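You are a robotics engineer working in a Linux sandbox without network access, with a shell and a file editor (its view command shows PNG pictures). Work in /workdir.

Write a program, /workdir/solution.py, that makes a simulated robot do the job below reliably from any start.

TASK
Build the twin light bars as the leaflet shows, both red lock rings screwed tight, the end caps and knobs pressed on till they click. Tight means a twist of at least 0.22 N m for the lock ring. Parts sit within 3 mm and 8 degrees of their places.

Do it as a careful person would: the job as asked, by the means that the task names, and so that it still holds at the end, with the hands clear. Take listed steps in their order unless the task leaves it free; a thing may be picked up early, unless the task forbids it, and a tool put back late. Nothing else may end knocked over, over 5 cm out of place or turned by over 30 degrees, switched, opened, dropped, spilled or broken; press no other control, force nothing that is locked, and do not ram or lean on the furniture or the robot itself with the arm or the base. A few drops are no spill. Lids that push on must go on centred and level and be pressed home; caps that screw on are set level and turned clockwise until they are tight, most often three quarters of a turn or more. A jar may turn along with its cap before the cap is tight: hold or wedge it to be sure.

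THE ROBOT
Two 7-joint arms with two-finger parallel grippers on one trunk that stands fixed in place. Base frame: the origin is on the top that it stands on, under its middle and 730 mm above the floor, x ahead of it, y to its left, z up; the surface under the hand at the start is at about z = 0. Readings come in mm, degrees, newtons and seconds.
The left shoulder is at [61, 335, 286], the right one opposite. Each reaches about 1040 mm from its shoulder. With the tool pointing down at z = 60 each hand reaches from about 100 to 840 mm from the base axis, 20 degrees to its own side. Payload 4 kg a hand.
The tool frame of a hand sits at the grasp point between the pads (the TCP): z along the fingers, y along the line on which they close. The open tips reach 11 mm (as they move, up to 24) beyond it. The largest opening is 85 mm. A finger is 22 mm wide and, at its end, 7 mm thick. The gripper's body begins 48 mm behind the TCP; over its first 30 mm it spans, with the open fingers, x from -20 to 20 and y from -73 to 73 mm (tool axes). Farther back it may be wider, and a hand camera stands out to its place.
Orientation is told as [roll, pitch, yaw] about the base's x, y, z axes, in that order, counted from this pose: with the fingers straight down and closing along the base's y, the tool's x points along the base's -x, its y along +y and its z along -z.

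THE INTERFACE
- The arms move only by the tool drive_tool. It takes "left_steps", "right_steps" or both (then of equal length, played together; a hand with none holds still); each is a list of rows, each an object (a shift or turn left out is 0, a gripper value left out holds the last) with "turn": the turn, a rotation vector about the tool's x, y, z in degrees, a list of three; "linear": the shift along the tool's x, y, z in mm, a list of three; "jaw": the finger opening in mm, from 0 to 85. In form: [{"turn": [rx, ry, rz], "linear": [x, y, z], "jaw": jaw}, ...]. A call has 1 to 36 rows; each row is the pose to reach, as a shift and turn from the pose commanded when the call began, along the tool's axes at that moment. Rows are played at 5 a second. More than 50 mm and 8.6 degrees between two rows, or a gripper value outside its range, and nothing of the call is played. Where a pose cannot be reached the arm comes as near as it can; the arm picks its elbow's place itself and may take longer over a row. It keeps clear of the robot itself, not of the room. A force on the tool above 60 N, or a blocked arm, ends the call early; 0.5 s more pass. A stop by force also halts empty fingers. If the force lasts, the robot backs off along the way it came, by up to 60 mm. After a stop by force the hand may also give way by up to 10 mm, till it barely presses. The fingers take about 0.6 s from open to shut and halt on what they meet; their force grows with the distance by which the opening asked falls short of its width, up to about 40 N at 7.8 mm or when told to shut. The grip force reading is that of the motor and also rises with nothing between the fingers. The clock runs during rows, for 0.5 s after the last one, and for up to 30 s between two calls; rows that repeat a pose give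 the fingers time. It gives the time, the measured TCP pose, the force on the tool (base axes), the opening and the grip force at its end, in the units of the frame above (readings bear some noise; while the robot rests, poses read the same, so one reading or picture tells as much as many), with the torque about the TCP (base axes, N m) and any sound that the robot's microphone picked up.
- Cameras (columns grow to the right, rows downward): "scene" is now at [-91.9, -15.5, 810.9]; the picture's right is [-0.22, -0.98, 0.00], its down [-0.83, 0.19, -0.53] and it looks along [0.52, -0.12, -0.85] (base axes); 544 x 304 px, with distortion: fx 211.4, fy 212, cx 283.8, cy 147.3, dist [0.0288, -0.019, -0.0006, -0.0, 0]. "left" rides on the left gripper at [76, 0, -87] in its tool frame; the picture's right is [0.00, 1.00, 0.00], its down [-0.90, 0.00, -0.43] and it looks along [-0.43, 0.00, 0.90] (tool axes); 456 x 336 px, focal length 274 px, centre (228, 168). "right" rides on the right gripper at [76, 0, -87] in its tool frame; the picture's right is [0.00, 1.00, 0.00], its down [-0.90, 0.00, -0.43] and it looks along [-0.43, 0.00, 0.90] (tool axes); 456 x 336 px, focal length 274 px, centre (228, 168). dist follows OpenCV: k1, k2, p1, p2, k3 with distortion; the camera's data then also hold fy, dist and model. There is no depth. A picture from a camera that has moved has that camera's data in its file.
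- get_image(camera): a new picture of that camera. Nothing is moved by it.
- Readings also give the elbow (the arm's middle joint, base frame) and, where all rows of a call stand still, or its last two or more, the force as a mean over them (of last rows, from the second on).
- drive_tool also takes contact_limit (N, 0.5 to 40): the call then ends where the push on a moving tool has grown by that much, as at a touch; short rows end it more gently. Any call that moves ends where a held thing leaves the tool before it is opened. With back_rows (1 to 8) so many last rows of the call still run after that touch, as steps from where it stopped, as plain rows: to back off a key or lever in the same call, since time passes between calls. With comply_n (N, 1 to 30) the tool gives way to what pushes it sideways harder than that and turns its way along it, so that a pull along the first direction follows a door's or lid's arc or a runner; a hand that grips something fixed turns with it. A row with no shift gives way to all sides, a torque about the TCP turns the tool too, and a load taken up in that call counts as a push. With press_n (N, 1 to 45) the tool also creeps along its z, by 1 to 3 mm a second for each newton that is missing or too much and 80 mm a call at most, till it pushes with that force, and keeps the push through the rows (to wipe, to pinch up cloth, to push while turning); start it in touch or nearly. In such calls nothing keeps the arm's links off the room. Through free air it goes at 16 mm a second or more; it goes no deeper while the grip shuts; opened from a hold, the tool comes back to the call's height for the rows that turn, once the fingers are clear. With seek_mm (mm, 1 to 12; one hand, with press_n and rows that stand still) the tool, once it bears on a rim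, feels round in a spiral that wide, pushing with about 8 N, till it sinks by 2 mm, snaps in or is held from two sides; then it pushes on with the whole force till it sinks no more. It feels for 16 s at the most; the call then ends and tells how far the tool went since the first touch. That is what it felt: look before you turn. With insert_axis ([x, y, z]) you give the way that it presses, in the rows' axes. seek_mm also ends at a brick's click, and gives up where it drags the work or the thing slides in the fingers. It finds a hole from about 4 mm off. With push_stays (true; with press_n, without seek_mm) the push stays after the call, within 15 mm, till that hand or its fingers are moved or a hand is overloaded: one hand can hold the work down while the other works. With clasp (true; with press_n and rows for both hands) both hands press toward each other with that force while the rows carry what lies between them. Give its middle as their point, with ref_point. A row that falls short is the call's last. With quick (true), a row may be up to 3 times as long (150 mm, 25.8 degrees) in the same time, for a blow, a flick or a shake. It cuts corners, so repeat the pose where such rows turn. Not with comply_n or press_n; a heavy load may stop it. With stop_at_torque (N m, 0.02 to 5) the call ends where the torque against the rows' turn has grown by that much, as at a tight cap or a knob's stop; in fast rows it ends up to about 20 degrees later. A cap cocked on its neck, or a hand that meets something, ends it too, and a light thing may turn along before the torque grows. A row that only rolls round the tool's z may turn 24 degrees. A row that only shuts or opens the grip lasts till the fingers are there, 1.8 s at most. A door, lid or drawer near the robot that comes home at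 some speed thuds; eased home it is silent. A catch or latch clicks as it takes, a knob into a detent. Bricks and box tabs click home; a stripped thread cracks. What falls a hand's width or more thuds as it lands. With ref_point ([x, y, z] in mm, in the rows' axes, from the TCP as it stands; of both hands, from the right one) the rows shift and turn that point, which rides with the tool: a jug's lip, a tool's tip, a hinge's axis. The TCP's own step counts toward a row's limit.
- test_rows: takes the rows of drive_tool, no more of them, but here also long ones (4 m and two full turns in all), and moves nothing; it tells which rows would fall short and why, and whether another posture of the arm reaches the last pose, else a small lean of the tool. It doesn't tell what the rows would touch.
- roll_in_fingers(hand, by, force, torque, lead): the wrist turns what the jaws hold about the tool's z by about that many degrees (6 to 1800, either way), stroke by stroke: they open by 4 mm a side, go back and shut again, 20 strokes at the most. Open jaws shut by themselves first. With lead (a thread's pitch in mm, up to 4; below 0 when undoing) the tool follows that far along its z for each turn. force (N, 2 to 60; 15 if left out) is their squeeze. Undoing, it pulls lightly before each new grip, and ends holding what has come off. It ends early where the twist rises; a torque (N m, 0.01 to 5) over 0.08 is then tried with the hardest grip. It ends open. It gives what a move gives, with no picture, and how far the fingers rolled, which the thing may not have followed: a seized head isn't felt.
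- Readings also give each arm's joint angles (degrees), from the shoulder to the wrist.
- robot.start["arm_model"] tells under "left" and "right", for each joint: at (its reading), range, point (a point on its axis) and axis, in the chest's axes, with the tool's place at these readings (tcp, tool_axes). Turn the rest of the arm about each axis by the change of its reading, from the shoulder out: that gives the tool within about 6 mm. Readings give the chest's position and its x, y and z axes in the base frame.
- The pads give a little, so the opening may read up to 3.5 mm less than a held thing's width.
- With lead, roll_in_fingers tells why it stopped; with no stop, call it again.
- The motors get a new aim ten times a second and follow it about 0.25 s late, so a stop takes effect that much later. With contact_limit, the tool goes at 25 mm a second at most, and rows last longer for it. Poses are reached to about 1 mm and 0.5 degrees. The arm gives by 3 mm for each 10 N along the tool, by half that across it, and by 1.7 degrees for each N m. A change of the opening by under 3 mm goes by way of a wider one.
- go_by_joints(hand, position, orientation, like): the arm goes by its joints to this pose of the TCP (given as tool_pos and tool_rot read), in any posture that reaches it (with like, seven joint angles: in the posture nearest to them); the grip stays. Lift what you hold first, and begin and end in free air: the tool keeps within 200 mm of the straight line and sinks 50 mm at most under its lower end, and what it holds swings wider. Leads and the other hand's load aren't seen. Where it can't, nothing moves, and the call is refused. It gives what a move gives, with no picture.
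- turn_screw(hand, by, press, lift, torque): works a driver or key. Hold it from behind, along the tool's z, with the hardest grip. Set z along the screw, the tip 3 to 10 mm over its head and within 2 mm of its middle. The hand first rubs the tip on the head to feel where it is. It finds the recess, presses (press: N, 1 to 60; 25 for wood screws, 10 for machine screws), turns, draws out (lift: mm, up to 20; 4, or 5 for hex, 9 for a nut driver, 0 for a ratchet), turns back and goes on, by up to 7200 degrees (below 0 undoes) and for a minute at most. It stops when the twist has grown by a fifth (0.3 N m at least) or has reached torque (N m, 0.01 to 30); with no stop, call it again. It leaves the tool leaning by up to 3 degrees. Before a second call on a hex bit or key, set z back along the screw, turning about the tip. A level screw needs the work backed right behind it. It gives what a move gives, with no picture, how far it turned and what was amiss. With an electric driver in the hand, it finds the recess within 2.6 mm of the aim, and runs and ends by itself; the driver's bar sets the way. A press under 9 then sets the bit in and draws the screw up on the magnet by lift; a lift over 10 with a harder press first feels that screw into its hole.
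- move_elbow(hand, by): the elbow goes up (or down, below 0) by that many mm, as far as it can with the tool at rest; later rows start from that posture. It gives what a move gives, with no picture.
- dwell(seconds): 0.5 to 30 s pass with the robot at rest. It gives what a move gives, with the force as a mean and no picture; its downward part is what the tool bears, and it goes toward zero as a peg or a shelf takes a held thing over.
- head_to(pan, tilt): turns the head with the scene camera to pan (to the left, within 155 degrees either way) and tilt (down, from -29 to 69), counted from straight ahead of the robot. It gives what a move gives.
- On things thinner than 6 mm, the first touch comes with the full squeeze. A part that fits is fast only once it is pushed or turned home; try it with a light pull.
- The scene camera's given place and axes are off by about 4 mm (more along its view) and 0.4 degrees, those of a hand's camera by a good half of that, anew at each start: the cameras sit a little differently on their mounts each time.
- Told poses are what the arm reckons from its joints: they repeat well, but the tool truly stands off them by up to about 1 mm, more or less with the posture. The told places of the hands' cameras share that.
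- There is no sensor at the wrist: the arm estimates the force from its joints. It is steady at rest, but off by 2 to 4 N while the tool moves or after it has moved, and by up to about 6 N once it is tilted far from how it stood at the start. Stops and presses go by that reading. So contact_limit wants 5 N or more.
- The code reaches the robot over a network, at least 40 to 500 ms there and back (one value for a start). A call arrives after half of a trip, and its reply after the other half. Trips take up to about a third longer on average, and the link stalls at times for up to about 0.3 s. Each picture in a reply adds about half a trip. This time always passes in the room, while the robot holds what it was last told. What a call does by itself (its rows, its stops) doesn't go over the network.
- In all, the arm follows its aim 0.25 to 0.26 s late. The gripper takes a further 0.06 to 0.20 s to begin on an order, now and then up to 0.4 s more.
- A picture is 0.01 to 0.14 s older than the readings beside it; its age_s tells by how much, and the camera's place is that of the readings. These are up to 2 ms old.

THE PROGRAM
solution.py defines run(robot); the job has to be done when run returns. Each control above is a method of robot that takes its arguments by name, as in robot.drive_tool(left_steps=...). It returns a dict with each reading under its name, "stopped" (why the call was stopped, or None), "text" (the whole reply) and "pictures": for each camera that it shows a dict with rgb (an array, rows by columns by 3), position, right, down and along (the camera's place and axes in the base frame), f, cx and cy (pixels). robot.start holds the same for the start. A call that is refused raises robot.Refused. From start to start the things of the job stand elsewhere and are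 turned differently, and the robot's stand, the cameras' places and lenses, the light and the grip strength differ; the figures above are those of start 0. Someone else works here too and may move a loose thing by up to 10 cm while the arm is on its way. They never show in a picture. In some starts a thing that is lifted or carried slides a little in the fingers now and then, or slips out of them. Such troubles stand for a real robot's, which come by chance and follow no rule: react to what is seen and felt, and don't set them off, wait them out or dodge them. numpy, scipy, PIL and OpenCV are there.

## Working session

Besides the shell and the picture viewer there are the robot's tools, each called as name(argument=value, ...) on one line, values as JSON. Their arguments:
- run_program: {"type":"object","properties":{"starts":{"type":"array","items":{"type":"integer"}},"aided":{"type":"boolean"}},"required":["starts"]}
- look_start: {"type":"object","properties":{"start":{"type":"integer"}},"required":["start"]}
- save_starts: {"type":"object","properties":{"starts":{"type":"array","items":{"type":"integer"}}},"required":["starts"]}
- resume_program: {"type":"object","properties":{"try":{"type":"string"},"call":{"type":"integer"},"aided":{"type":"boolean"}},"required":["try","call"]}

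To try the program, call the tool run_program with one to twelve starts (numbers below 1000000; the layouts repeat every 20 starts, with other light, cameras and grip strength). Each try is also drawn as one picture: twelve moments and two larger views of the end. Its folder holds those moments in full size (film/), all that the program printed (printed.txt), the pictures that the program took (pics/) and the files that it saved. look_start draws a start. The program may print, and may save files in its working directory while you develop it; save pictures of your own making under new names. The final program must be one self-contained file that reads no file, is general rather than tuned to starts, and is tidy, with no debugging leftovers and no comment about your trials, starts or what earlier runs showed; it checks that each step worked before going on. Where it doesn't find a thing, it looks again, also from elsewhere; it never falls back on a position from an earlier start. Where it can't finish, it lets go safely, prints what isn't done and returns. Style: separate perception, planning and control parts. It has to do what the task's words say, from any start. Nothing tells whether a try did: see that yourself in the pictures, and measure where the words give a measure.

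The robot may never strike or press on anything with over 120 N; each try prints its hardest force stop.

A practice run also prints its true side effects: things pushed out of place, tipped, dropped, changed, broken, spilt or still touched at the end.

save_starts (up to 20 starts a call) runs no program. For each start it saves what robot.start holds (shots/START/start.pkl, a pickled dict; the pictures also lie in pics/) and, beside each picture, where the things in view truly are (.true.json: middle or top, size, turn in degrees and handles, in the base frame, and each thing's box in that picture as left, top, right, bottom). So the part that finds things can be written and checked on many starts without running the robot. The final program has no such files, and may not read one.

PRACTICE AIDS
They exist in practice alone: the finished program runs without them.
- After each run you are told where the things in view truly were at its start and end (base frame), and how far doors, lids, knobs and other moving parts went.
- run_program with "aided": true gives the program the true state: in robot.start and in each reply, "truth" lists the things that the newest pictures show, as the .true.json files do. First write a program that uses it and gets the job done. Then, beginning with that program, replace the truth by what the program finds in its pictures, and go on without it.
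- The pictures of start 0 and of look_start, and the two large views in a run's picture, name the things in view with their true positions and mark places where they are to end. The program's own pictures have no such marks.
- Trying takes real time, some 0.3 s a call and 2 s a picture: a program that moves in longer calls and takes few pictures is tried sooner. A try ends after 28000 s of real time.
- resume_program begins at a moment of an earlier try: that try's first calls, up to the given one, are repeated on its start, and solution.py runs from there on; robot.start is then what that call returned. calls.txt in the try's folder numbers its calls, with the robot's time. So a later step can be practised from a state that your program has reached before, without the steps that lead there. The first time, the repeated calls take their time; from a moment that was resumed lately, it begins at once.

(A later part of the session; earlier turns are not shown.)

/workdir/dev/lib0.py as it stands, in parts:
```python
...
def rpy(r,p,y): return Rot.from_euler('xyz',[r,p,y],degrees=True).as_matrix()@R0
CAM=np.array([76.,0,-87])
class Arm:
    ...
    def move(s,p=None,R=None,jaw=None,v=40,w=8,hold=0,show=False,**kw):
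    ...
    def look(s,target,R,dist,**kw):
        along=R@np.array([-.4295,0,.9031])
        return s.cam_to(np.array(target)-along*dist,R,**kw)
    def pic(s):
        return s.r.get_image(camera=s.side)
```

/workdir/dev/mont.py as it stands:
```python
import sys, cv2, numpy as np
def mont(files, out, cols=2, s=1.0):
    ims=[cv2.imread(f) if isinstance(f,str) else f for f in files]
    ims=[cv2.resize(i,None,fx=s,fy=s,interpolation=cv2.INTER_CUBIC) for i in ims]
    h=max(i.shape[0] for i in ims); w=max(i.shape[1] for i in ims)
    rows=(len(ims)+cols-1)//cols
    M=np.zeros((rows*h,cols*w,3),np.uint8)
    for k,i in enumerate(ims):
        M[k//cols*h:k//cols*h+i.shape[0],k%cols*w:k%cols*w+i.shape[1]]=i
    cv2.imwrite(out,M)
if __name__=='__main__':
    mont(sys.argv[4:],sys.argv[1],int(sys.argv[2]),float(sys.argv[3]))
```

run_program(starts=[8], aided=true)

```text
start 8: the program ran to its end; ended at 39 s after 30 calls; force stops 0; side effects: none; picture: runs/003_start8/film.png
truly, at the start (base frame, mm): light bar plinth middle [345.0, -10.0, 24.0], turned -90.0 degrees; foot adapter middle [382.0, 173.0, 13.0], turned 109.0 degrees; light stick middle [59.0, 190.0, 54.0], turned 173.0 degrees; diffuser tube middle [178.0, 299.0, 39.0], turned 97.0 degrees; light stick middle [248.0, 175.0, 54.0], turned -166.0 degrees; diffuser tube middle [463.0, -26.0, 39.0], turned 47.0 degrees; foot adapter middle [258.0, -27.0, 13.0], turned 39.0 degrees; light stick middle [108.0, -153.0, 54.0], turned 13.0 degrees; diffuser tube middle [352.0, -247.0, 39.0], turned 111.0 degrees; light stick middle [299.0, -298.0, 54.0], turned -90.0 degrees; diffuser tube middle [437.0, -92.0, 39.0], turned 38.0 degrees; battery pack middle [209.0, 56.0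, 15.0], turned 135.0 degrees; lock ring middle [449.0, 124.0, 8.0], turned -7.0 degrees; end cap middle [254.0, -98.0, 10.0], turned -162.0 degrees; blue knob middle [199.0, -25.0, 8.0], turned -9.0 degrees; lock ring middle [412.0, -193.0, 8.0], turned -77.0 degrees
truly, at the end (base frame, mm): light bar plinth middle [345.0, -10.0, 24.0], turned -90.0 degrees; foot adapter middle [382.0, 173.0, 13.0], turned 109.0 degrees; light stick middle [59.0, 190.0, 54.0], turned 173.0 degrees; diffuser tube middle [178.0, 299.0, 39.0], turned 97.0 degrees; light stick middle [248.0, 175.0, 54.0], turned -166.0 degrees; diffuser tube middle [463.0, -26.0, 39.0], turned 47.0 degrees; foot adapter middle [258.0, -27.0, 13.0], turned 39.0 degrees; light stick middle [108.0, -153.0, 54.0], turned 13.0 degrees; diffuser tube middle [352.0, -247.0, 39.0], turned 111.0 degrees; light stick middle [299.0, -298.0, 54.0], turned -90.0 degrees; diffuser tube middle [437.0, -92.0, 39.0], turned 38.0 degrees; battery pack middle [209.0, 56.0, 15.0], turned 135.0 degrees; lock ring middle [449.0, 124.0, 8.0], turned -7.0 degrees; end cap middle [254.0, -98.0, 10.0], turned -162.0 degrees; blue knob middle [199.0, -25.0, 8.0], turned -9.0 degrees; lock ring middle [412.0, -193.0, 8.0], turned -77.0 degrees
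[512.92664468 150.         165.55324865] [-0.8 -0.7 -1.5]
[513.1  50.4 165.9] [512.92664468  50.         165.55324865] [-2.4 -0.2 -0.9]
[513.2 -48.9 165.2] [512.92664468 -50.         165.55324865] [-1.   1.3 -0.4]
[ 513.4 -149.1  165.4] [ 512.92664468 -150.          165.55324865] [-1.9  0.  -0.7]
[{'name': 'light bar plinth', 'centre': [345.0, -10.0, 24.0], 'size': [260.0, 90.0, 47.0], 'yaw': -90.0, 'tilt': 0, 'foot_top_z': [0.0, 47.0]}, {'name': 'foot adapter', 'centre': [382.0, 173.0, 13.0], 'size': [26.0, 26.0, 26.0], 'yaw': 109.0, 'tilt': 0, 'foot_top_z': [0.0, 26.0]}, {'name': 'light stick', 'centre': [59.0, 190.0, 54.0], 'size': [28.0, 28.0, 108.0], 'yaw': 173.0, 'tilt': 0, 'foot_top_z': [0.0, 108.0]}, {'name': 'diffuser tube', 'centre': [178.0, 299.0, 39.0], 'size': [28.0, 28.0, 78.0], 'yaw': 97.0, 'tilt': 0, 'foot_top_z': [0.0, 79.0]}, {'name': 'light stick', 'centre': [248.0, 175.0, 54.0], 'size': [28.0, 28.0, 108.0], 'yaw': -166.0, 'tilt': 0, 'foot_top_z': [0.0, 108.0]}, {'name': 'diffuser tube', 'centre': [463.0, -26.0, 39.0], 'size': [28.0, 28.0, 78.0], 'yaw': 47.0, 'tilt': 0, 'foot_top_z': [0.0, 79.0]}, {'name': 'foot adapter', 'centre': [258.0, -27.0, 13.0], 'size': [26.0, 26.0, 26.0], 'yaw': 39.0, 'tilt': 0, 'foot_top_z': [0.0, 26.0]}, {'name': 'light stick', 'centre': [108.0, -153.0, 54.0], 'size': [28.0, 28.0, 108.0], 'yaw': 13.0, 'tilt': 0, 'foot_top_z': [0.0, 108.0]}, {'name': 'diffuser tube', 'centre': [352.0, -247.0, 39.0], 'size': [28.0, 28.0, 78.0], 'yaw': 111.0, 'tilt': 0, 'foot_top_z': [0.0, 79.0]}, {'name': 'light stick', 'centre': [299.0, -298.0, 54.0], 'size': [28.0, 28.0, 108.0], 'yaw': -90.0, 'tilt': 0, 'foot_top_z': [0.0, 108.0]}, {'name': 'diffuser tube', 'centre': [437.0, -92.0, 39.0], 'size': [28.0, 28.0, 78.0], 'yaw': 38.0, 'tilt': 0, 'foot_top_z':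 [0.0, 79.0]}, {'name': 'battery pack', 'centre': [209.0, 56.0, 15.0], 'size': [56.0, 36.0, 30.0], 'yaw': 135.0, 'tilt': 0, 'foot_top_z': [0.0, 30.0]}, {'name': 'lock ring', 'centre': [449.0, 124.0, 8.0], 'size': [38.0, 38.0, 16.0], 'yaw': -7.0, 'tilt': 0, 'foot_top_z': [0.0, 16.0]}, {'name': 'end cap', 'centre': [254.0, -98.0, 10.0], 'size': [28.0, 28.0, 19.0], 'yaw': -162.0, 'tilt': 0, 'foot_top_z': [0.0, 19.0]}, {'name': 'blue knob', 'centre': [199.0, -25.0, 8.0], 'size': [20.0, 20.0, 16.0], 'yaw': -9.0, 'tilt': 0, 'foot_top_z': [0.0, 16.0]}, {'name': 'lock ring', 'centre': [412.0, -193.0, 8.0], 'size': [38.0, 38.0, 16.0], 'yaw': -77.0, 'tilt': 0, 'foot_top_z': [0.0, 16.0]}]
```

```bash
cd /workdir; R=runs/003_start8; ls $R $R/pics; cut -c1-700 $R/printed.txt; cat $R/calls.txt | cut -c1-200
```

```text
runs/003_start8:
calls.txt
film
film.png
pics
printed.txt
solution.py

runs/003_start8/pics:
000_left.json
000_left.png
000_right.json
000_right.png
000_scene.json
000_scene.png
005_left.json
005_left.png
007_left.json
007_left.png
009_left.json
009_left.png
012_left.json
012_left.png
014_left.json
014_left.png
017_left.json
017_left.png
019_left.json
019_left.png
021_left.json
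021_left.png
024_left.json
024_left.png
026_left.json
026_left.png
029_left.json
029_left.png
031_left.json
031_left.png
033_left.json
033_left.png
036_scene.json
036_scene.png
[{'name': 'light bar plinth', 'centre': [345.0, -10.0, 24.0], 'size': [260.0, 90.0, 47.0], 'yaw': -90.0, 'tilt': 0, 'foot_top_z': [0.0, 47.0]}, {'name': 'foot adapter', 'centre': [382.0, 173.0, 13.0], 'size': [26.0, 26.0, 26.0], 'yaw': 109.0, 'tilt': 0, 'foot_top_z': [0.0, 26.0]}, {'name': 'light stick', 'centre': [59.0, 190.0, 54.0], 'size': [28.0, 28.0, 108.0], 'yaw': 173.0, 'tilt': 0, 'foot_top_z': [0.0, 108.0]}, {'name': 'diffuser tube', 'centre': [178.0, 299.0, 39.0], 'size': [28.0, 28.0, 78.0], 'yaw': 97.0, 'tilt': 0, 'foot_top_z': [0.0, 79.0]}, {'name': 'light stick', 'centre': [248.0, 175.0, 54.0], 'size': [28.0, 28.0, 108.0], 'yaw': -166.0, 'tilt': 0, 'foot_top_z': [0.0, 108.0]}, {'
['Refused', '__class__', '__delattr__', '__dict__', '__dir__', '__doc__', '__eq__', '__firstlineno__', '__format__', '__ge__', '__getattr__', '__getattribute__', '__getstate__', '__gt__', '__hash__', '__init__', '__init_subclass__', '__le__', '__lt__', '__module__', '__ne__', '__new__', '__reduce__', '__reduce_ex__', '__repr__', '__setattr__', '__sizeof__', '__static_attributes__', '__str__', '__subclasshook__', '__weakref__', '_answer', '_n', 'start']
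clock: 2.0
left_tool_pos: [428.0, 167.3, 258.0]
left_tool_rot: [0.0, 0.0, 0.0]
left_ft_force: [-2.1, 0.8, 0.5]
left_moment: [-0.14, -0.28, 0.03]
left_width: 85.2
left_grasp_force: 0.1
left_joint angles: [-4.7, 19.8, -38.2, 96.5, 13.0, 68.2, 143.2]
left_elbow: [198.0, 347.9, 683.0]
right_tool_pos: [349.6, -449.9, 300.0]
right_tool_rot: [0.1, -0.2, 0.0]
right_ft_force: [-0.5, -0.3, 0.4]
right_moment: [0.31, -0.04, 0.18]
right_width: 85.2
right_grasp_force: 0.1
right_joint angles: [-85.1, 39.5, -105.6, 104.5, 37.8, 88.2, 153.9]
right_elbow: [69.0, -593.0, 614.2]
right joints allow a turn about the tool's z of: [360.0, -50.0]
chest position: [0.0, 0.1, 285.9]
chest axes: [[1.0, -0.0001, 0.0], [0.0001, 1.0, 0.0], [0.0, 0.0, 1.0]]
head pan, tilt: [10.9, 59.9]
dict_keys(['stopped', 'text', 'clock', 'left_tool_pos', 'left_tool_rot', 'left_ft_force', 'left_moment', 'left_width', 'left_grasp_force', 'left_joint angles', 'left_elbow', 'right_tool_pos', 'right_tool_rot', 'right_ft_force', 'right_moment', 'right_width', 'right_grasp_force', 'right_joint angles', 'right_elbow', "right joints allow a turn about the tool's z of", 'chest position', 'chest axes', 'head pan, tilt', 'truth', 'pictures']) dict_keys([]) 0.9685821533203125
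taken dict_keys(['stopped', 'text', 'taken', 'truth', 'pictures'])
[550.8 150.8 346.5] [550.42873557 150.         347.03873426] [-3.5  0.9 -0.1]
[550.7  49.7 346.4] [550.42873557  50.         347.03873426] [-3.1  0.5  0. ]
[550.  -49.8 346.9] [550.42873557 -50.         347.03873426] [-3.2 -0.2 -1. ]
[ 550.7 -149.7  347.5] [ 550.42873557 -150.          347.03873426] [-3.6 -0.5 -1.4]
[521.7 149.8 247.4] [520.42873557 150.         247.03873426] [-3.   0.7 -0.2]
[520.7  50.4 246.4] [520.42873557  50.         247.03873426] [-3.4 -0.9 -0.3]
[520.5 -49.9 247.3] [520.42873557 -50.         247.03873426] [-3.1 -0.5 -0.3]
[ 520.3 -149.4  246. ] [ 520.42873557 -150.          247.03873426] [-3.2 -0.7 -0.2]
[513.1 149.9 165.3] [512.92664468 150.         165.55324865] [-0.8 -0.7 -1.5]
[513.1  50.4 165.9] [512.92664468  50.         165.55324865] [-2.4 -0.2 -0.9]
[513.2 -48.9 165.2] [512.92664468 -50.         165.55324865] [-1.   1.3 -0.4]
[ 513.4 -149.1  165.4] [ 512.92664468 -150.          165.55324865] [-1.9  0.  -0.7]
[{'name': 'light bar plinth', 'centre': [345.0, -10.0, 24.0], 'size': [260.0, 90.0, 47.0], 'yaw': -90.0, 'tilt': 0, 'foot_top_z': [0.0, 47.0]}, {'name': 'foot adapter', 'centre': [382.0, 173.0, 13.0], 'size': [26.0, 26.0, 26.0], 'yaw': 109.0, 'tilt': 0, 'foot_top_z': [0.0, 26.0]}, {'name': 'light stick', 'centre': [59.0, 190.0, 54.0], 'size': [28.0, 28.0, 108.0], 'yaw': 173.0, 'tilt': 0, 'foot_top_z': [0.0, 108.0]}, {'name': 'diffuser tube', 'centre': [178.0, 299.0, 39.0], 'size': [28.0, 28.0, 78.0], 'yaw': 97.0, 'tilt': 0, 'foot_top_z': [0.0, 79.0]}, {'name': 'light stick', 'centre': [248.0, 175.0, 54.0], 'size': [28.0, 28.0, 108.0], 'yaw': -166.0, 'tilt': 0, 'foot_top_z': [0.0, 108.0]}, {'
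1 2.0 s drive_tool
2 4.1 s drive_tool
3 5.6 s drive_tool
4 5.8 s get_image
5 8.1 s drive_tool
6 8.4 s get_image
7 9.8 s drive_tool
8 10.1 s get_image
9 11.7 s drive_tool
10 12.0 s get_image
11 14.2 s drive_tool
12 14.4 s get_image
13 17.7 s drive_tool
14 17.9 s get_image
15 20.2 s drive_tool
16 20.4 s get_image
17 21.9 s drive_tool
18 22.1 s get_image
19 23.6 s drive_tool
20 23.9 s get_image
21 27.1 s drive_tool
22 27.4 s get_image
23 29.6 s drive_tool
24 29.8 s get_image
25 31.3 s drive_tool
26 31.6 s get_image
27 33.0 s drive_tool
28 33.3 s get_image
29 38.2 s drive_tool
30 38.5 s get_image
```

View /workdir/runs/003_start8/film.png

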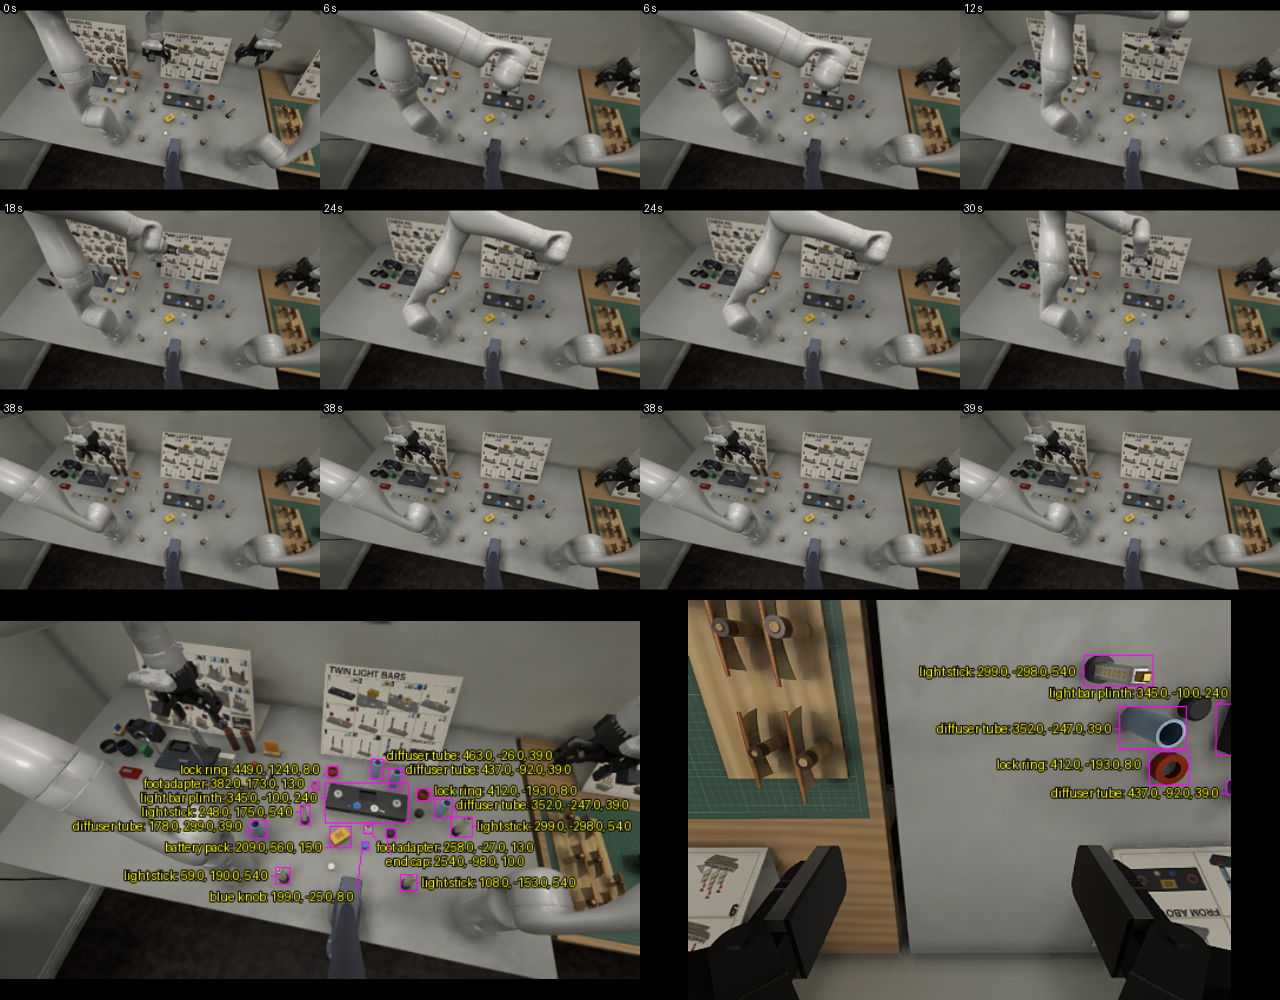

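```bash
cd /workdir; python3 - <<'E'
import sys,glob,cv2; sys.path.insert(0,'dev')
from mont import mont
fs=sorted(glob.glob('runs/003_start8/pics/0*_left.png'))[1:]
ims=[cv2.imread(f)[::-1,::-1] for f in fs]
mont(ims[:1],'/tmp/a.png',1,3)
mont(ims[1:5],'/tmp/b.png',2,2)
mont(ims[5:9],'/tmp/c.png',2,2)
mont(ims[9:],'/tmp/d.png',2,2)
E
```

```text
(no output)
```

View /tmp/a.png

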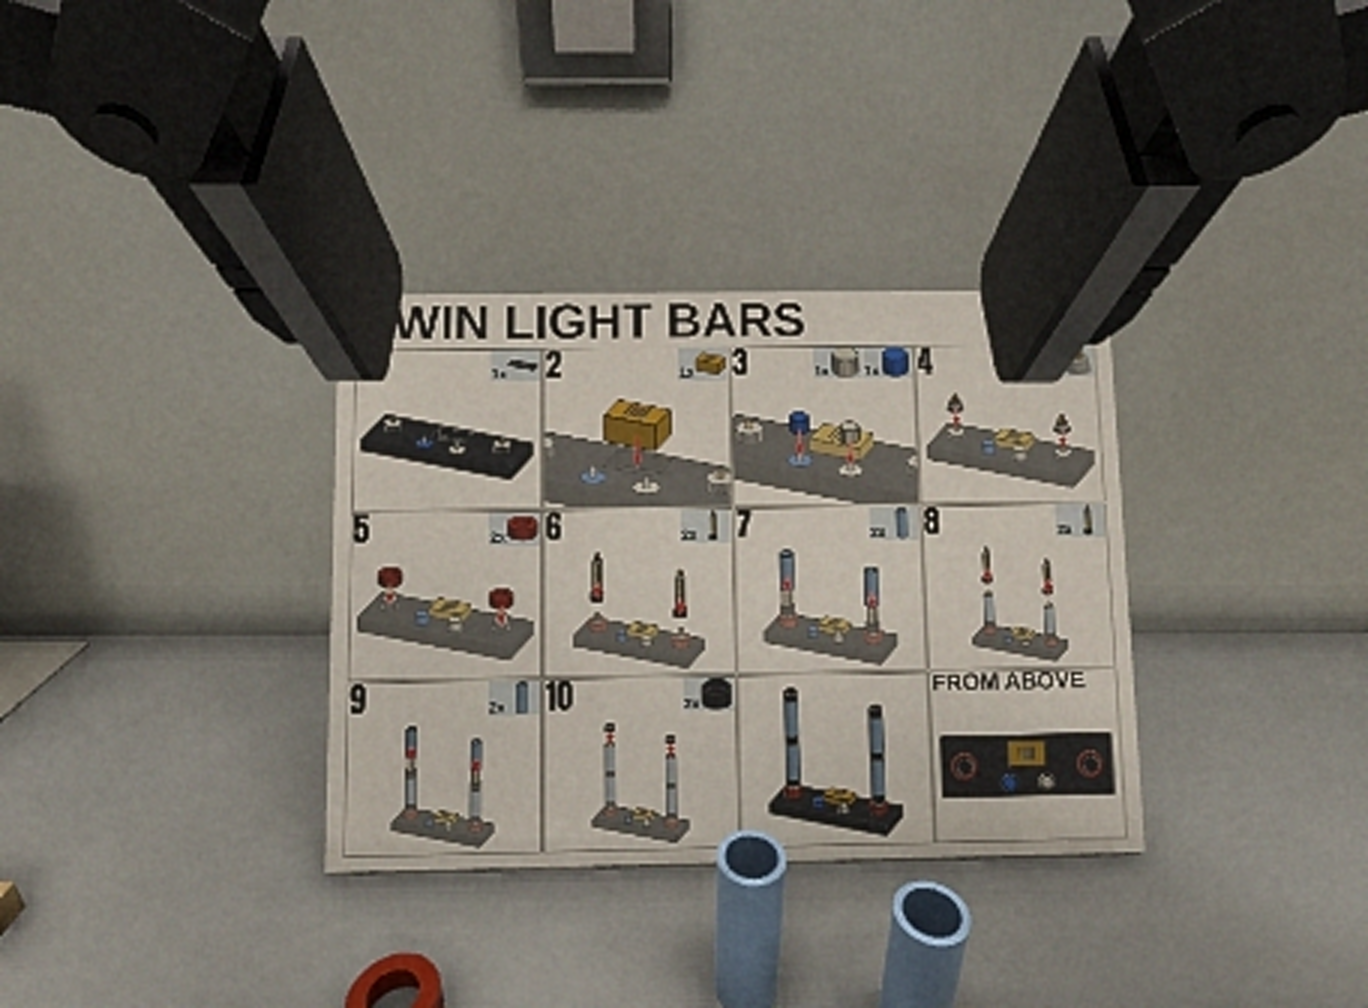

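View /tmp/b.png

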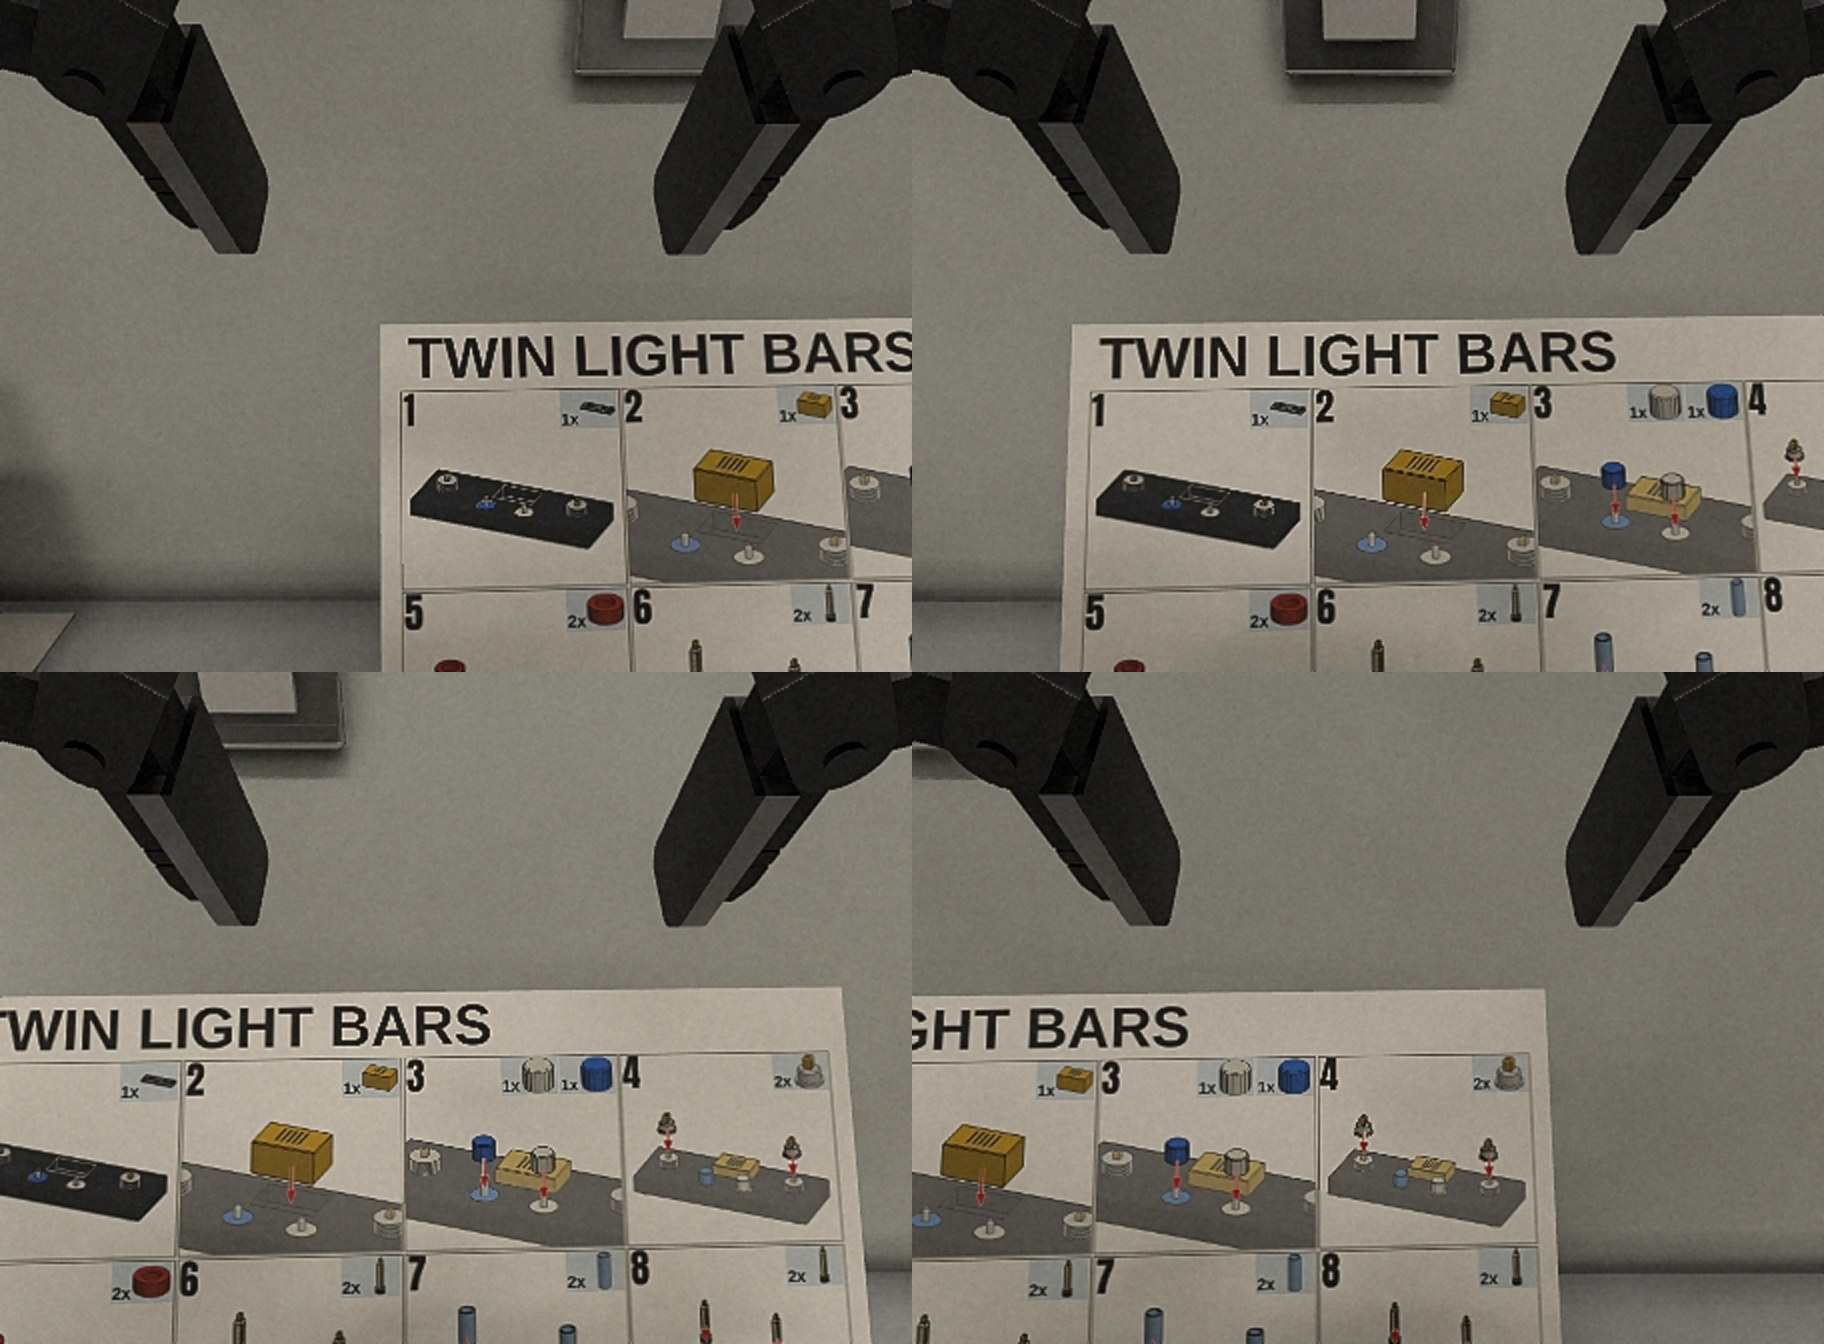

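View /tmp/c.png

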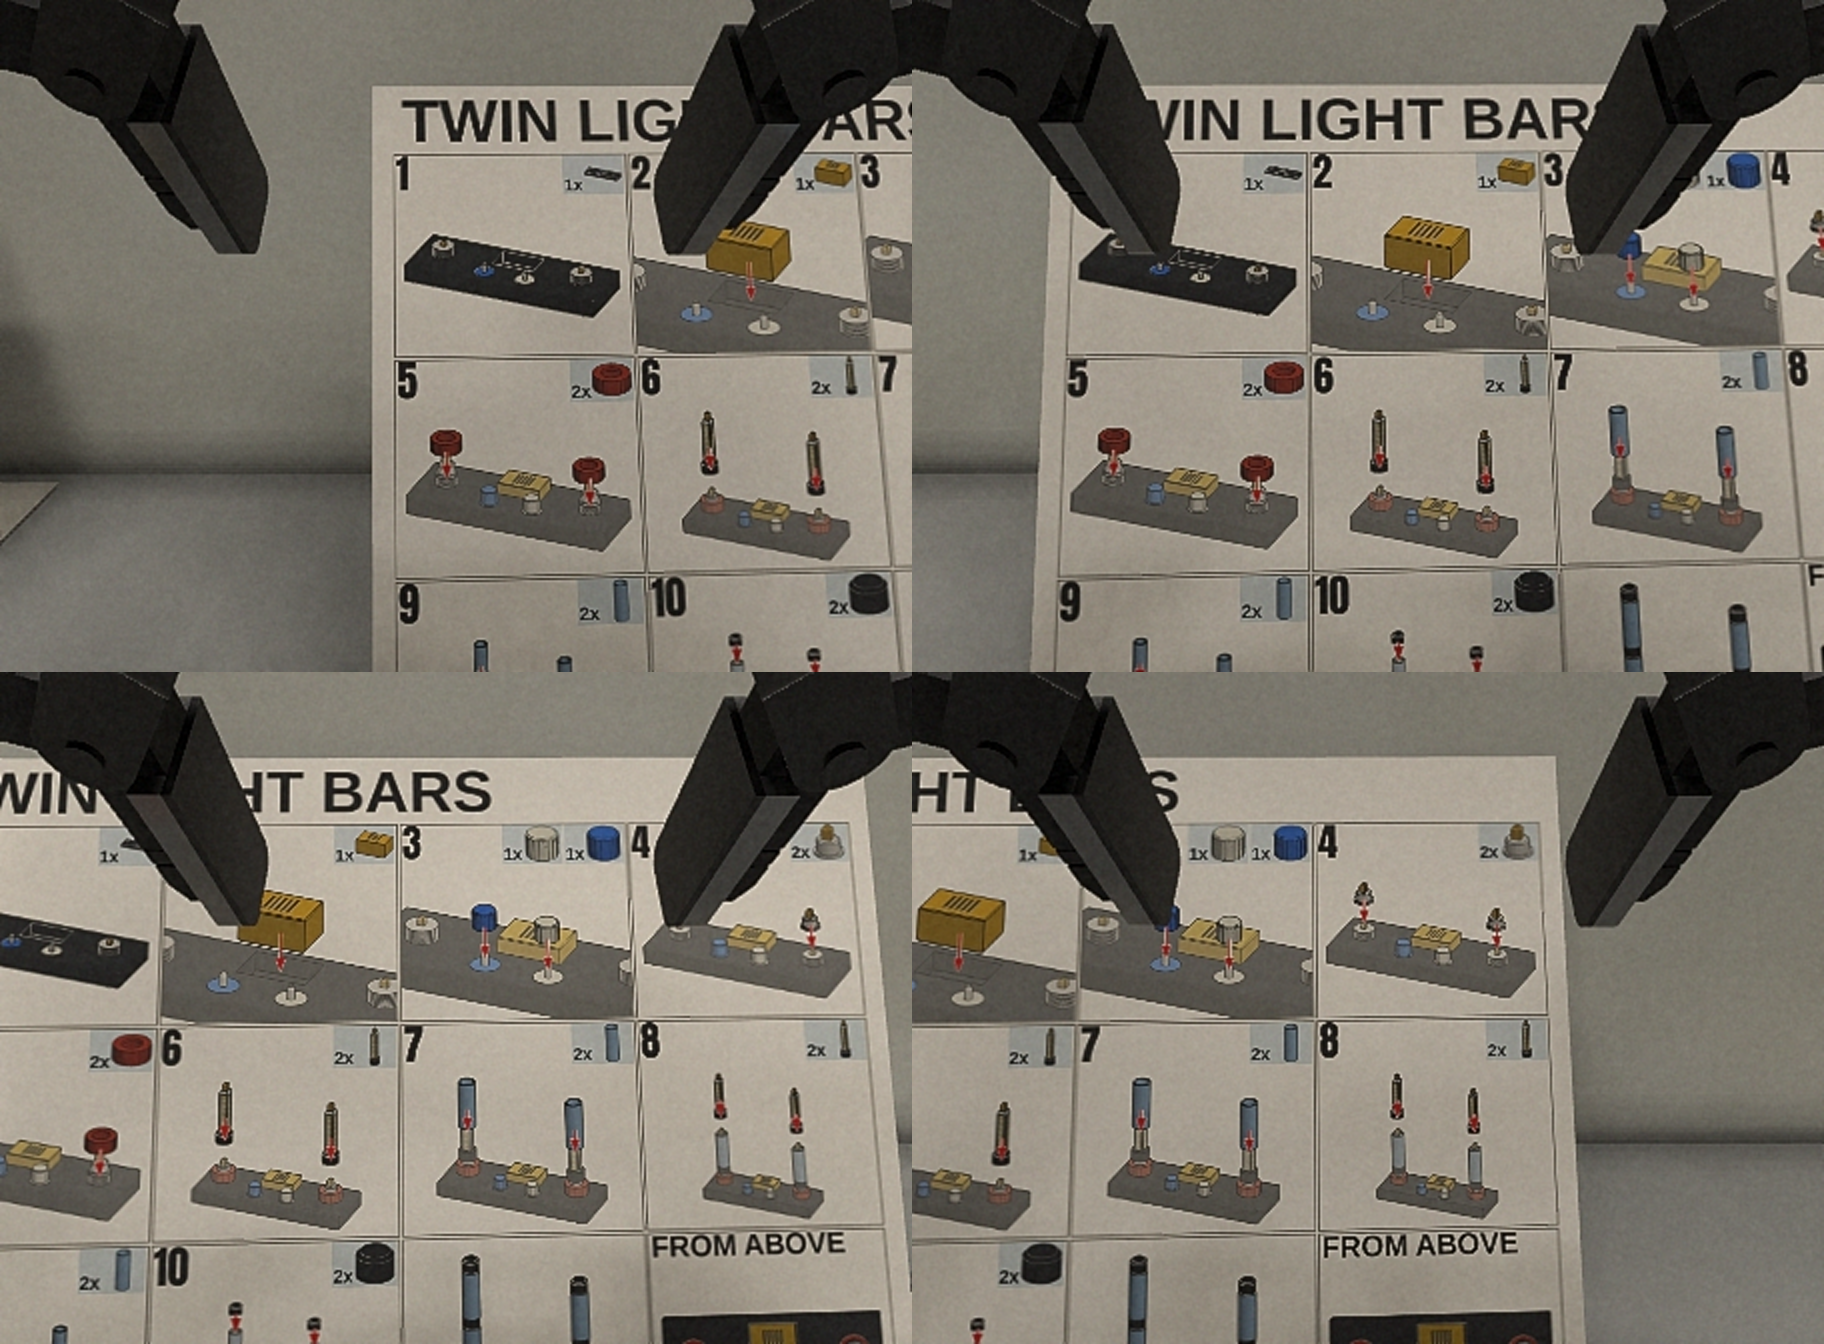

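View /tmp/d.png

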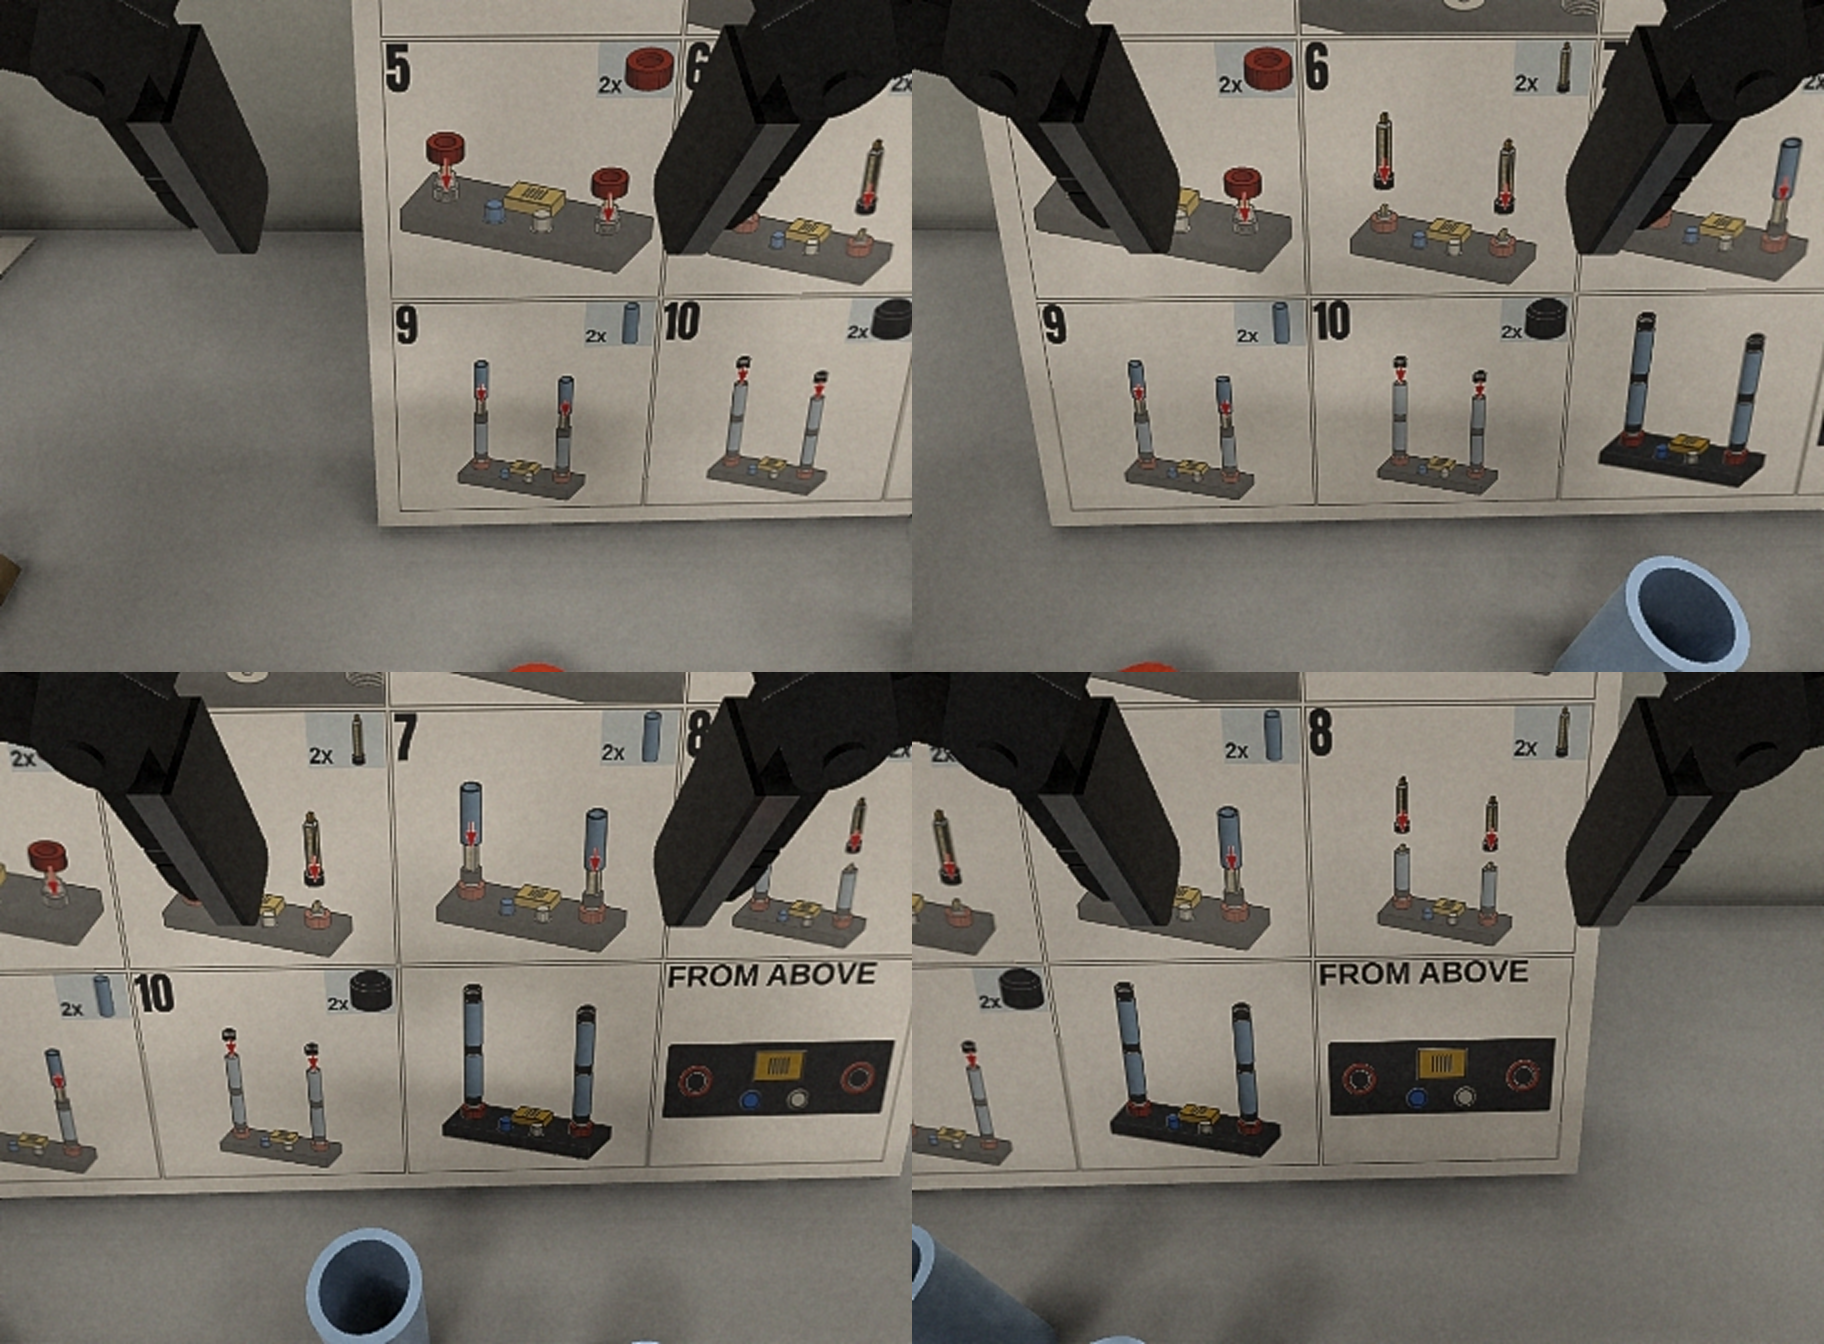

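```bash
cd /workdir; cat dev/lib0.py > solution.py; cat >> solution.py <<'E'
LOG=[]
def shot(a,tag):
    o=a.pic(); p=o['pictures'][a.side]
    LOG.append(dict(tag=tag,side=a.side,pic=p,pos=a.pos,rot=a.rot,width=a.width,other=dict(a.last,pictures=None,truth=None)))
def run(robot):
    L=Arm(robot,'left'); Rr=Arm(robot,'right')
    Rr.move([350,-450,300])
    for yaw in [0,-60,-120,-180,-240,-300]:
        L.move([345,85,200],rpy(0,0,yaw),hold=2); shot(L,'hi'); print(yaw,L.q,L.last.get("left joints allow a turn about the tool's z of"),L.pos,L.last['left_tool_rot'])
        if yaw in (0,-120,-180):
            L.move([345,85,70],hold=2); shot(L,'lo'); L.move([345,85,200])
    L.move([345,85,200],rpy(0,0,-180)); 
    L.move([335,-10,200]);L.move([335,-10,70],hold=2); shot(L,'mid'); L.move([335,-10,200])
    L.move([335,-10,200],rpy(0,0,-90));L.move([335,-10,200],rpy(0,0,0))
    L.move([335,-10,70],hold=2); shot(L,'mid')
    L.look([345,85,35],rpy(0,-25,0),115,hold=2); shot(L,'tilt'); print(L.pos)
    L.move([335,-10,200])
    pickle.dump(LOG,open('log.pkl','wb'))
E
python3 - <<'E'
exec(open('/workdir/dev/lib0.py').read())
R=rpy(0,-25,0); al=R@np.array([-.4295,0,.9031])
for d in (115,150,170): print(np.array([345,85,35])-al*d-R@CAM)
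E
sed -i 's/rpy(0,-25,0),115/rpy(0,-25,0),118/' solution.py
```

```text
[361.99071971  85.          61.52199261]
[335.00831858  85.          83.81601328]
[319.58980365  85.          96.55545366]
```

run_program(starts=[8], aided=true)

```text
start 8: the program ran to its end; ended at 48 s after 34 calls; force stops 0; side effects: none; picture: runs/004_start8/film.png
truly, at the start (base frame, mm): light bar plinth middle [345.0, -10.0, 24.0], turned -90.0 degrees; foot adapter middle [382.0, 173.0, 13.0], turned 109.0 degrees; light stick middle [59.0, 190.0, 54.0], turned 173.0 degrees; diffuser tube middle [178.0, 299.0, 39.0], turned 97.0 degrees; light stick middle [248.0, 175.0, 54.0], turned -166.0 degrees; diffuser tube middle [463.0, -26.0, 39.0], turned 47.0 degrees; foot adapter middle [258.0, -27.0, 13.0], turned 39.0 degrees; light stick middle [108.0, -153.0, 54.0], turned 13.0 degrees; diffuser tube middle [352.0, -247.0, 39.0], turned 111.0 degrees; light stick middle [299.0, -298.0, 54.0], turned -90.0 degrees; diffuser tube middle [437.0, -92.0, 39.0], turned 38.0 degrees; battery pack middle [209.0, 56.0, 15.0], turned 135.0 degrees; lock ring middle [449.0, 124.0, 8.0], turned -7.0 degrees; end cap middle [254.0, -98.0, 10.0], turned -162.0 degrees; blue knob middle [199.0, -25.0, 8.0], turned -9.0 degrees; lock ring middle [412.0, -193.0, 8.0], turned -77.0 degrees
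truly, at the end (base frame, mm): light bar plinth middle [345.0, -10.0, 24.0], turned -90.0 degrees; foot adapter middle [382.0, 173.0, 13.0], turned 109.0 degrees; light stick middle [59.0, 190.0, 54.0], turned 173.0 degrees; diffuser tube middle [178.0, 299.0, 39.0], turned 97.0 degrees; light stick middle [248.0, 175.0, 54.0], turned -166.0 degrees; diffuser tube middle [463.0, -26.0, 39.0], turned 47.0 degrees; foot adapter middle [258.0, -27.0, 13.0], turned 39.0 degrees; light stick middle [108.0, -153.0, 54.0], turned 13.0 degrees; diffuser tube middle [352.0, -247.0, 39.0], turned 111.0 degrees; light stick middle [299.0, -298.0, 54.0], turned -90.0 degrees; diffuser tube middle [437.0, -92.0, 39.0], turned 38.0 degrees; battery pack middle [209.0, 56.0, 15.0], turned 135.0 degrees; lock ring middle [449.0, 124.0, 8.0], turned -7.0 degrees; end cap middle [254.0, -98.0, 10.0], turned -162.0 degrees; blue knob middle [199.0, -25.0, 8.0], turned -9.0 degrees; lock ring middle [412.0, -193.0, 8.0], turned -77.0 degrees
0 [10.4, 21.1, -39.6, 107.7, 15.9, 56.8, 123.0] [110.0, -360.0] [344.5  85.5 199.7] [0.0, 0.0, 0.0]
-60 [-2.6, 28.5, -60.9, 107.2, 28.2, 61.1, 170.5] [50.0, -360.0] [345.   84.9 199.9] [-0.2, 0.0, -60.1]
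-120 [2.2, 80.8, -122.9, 107.7, 69.5, 117.5, 175.3] [0.0, -360.0] [345.1  85.1 199.6] [0.3, -0.1, -112.9]
-180 [2.3, 80.6, -122.7, 107.7, 69.2, 117.4, 175.0] [0.0, -360.0] [343.4  85.4 199.6] [0.1, 0.1, -112.9]
-240 [2.4, 80.6, -122.7, 107.9, 69.2, 117.3, 175.3] [0.0, -360.0] [342.4  84.6 199.6] [0.2, 0.0, -113.4]
-300 [2.4, 80.6, -122.9, 108.1, 69.0, 117.3, 175.5] [0.0, -360.0] [341.3  85.4 199.7] [0.2, 0.0, -113.9]
[327.   83.6  62.8]
```

```bash
cd /workdir; R=$(ls -d runs/* | tail -1); ls $R; cat $R/printed.txt | cut -c1-200; python3 dev/mont.py /tmp/a.png 4 1 $(ls $R/pics/*_left.png | tail -n +2)
```

```text
calls.txt
film
film.png
log.pkl
pics
printed.txt
solution.py
0 [10.4, 21.1, -39.6, 107.7, 15.9, 56.8, 123.0] [110.0, -360.0] [344.5  85.5 199.7] [0.0, 0.0, 0.0]
-60 [-2.6, 28.5, -60.9, 107.2, 28.2, 61.1, 170.5] [50.0, -360.0] [345.   84.9 199.9] [-0.2, 0.0, -60.1]
-120 [2.2, 80.8, -122.9, 107.7, 69.5, 117.5, 175.3] [0.0, -360.0] [345.1  85.1 199.6] [0.3, -0.1, -112.9]
-180 [2.3, 80.6, -122.7, 107.7, 69.2, 117.4, 175.0] [0.0, -360.0] [343.4  85.4 199.6] [0.1, 0.1, -112.9]
-240 [2.4, 80.6, -122.7, 107.9, 69.2, 117.3, 175.3] [0.0, -360.0] [342.4  84.6 199.6] [0.2, 0.0, -113.4]
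-300 [2.4, 80.6, -122.9, 108.1, 69.0, 117.3, 175.5] [0.0, -360.0] [341.3  85.4 199.7] [0.2, 0.0, -113.9]
[327.   83.6  62.8]
```

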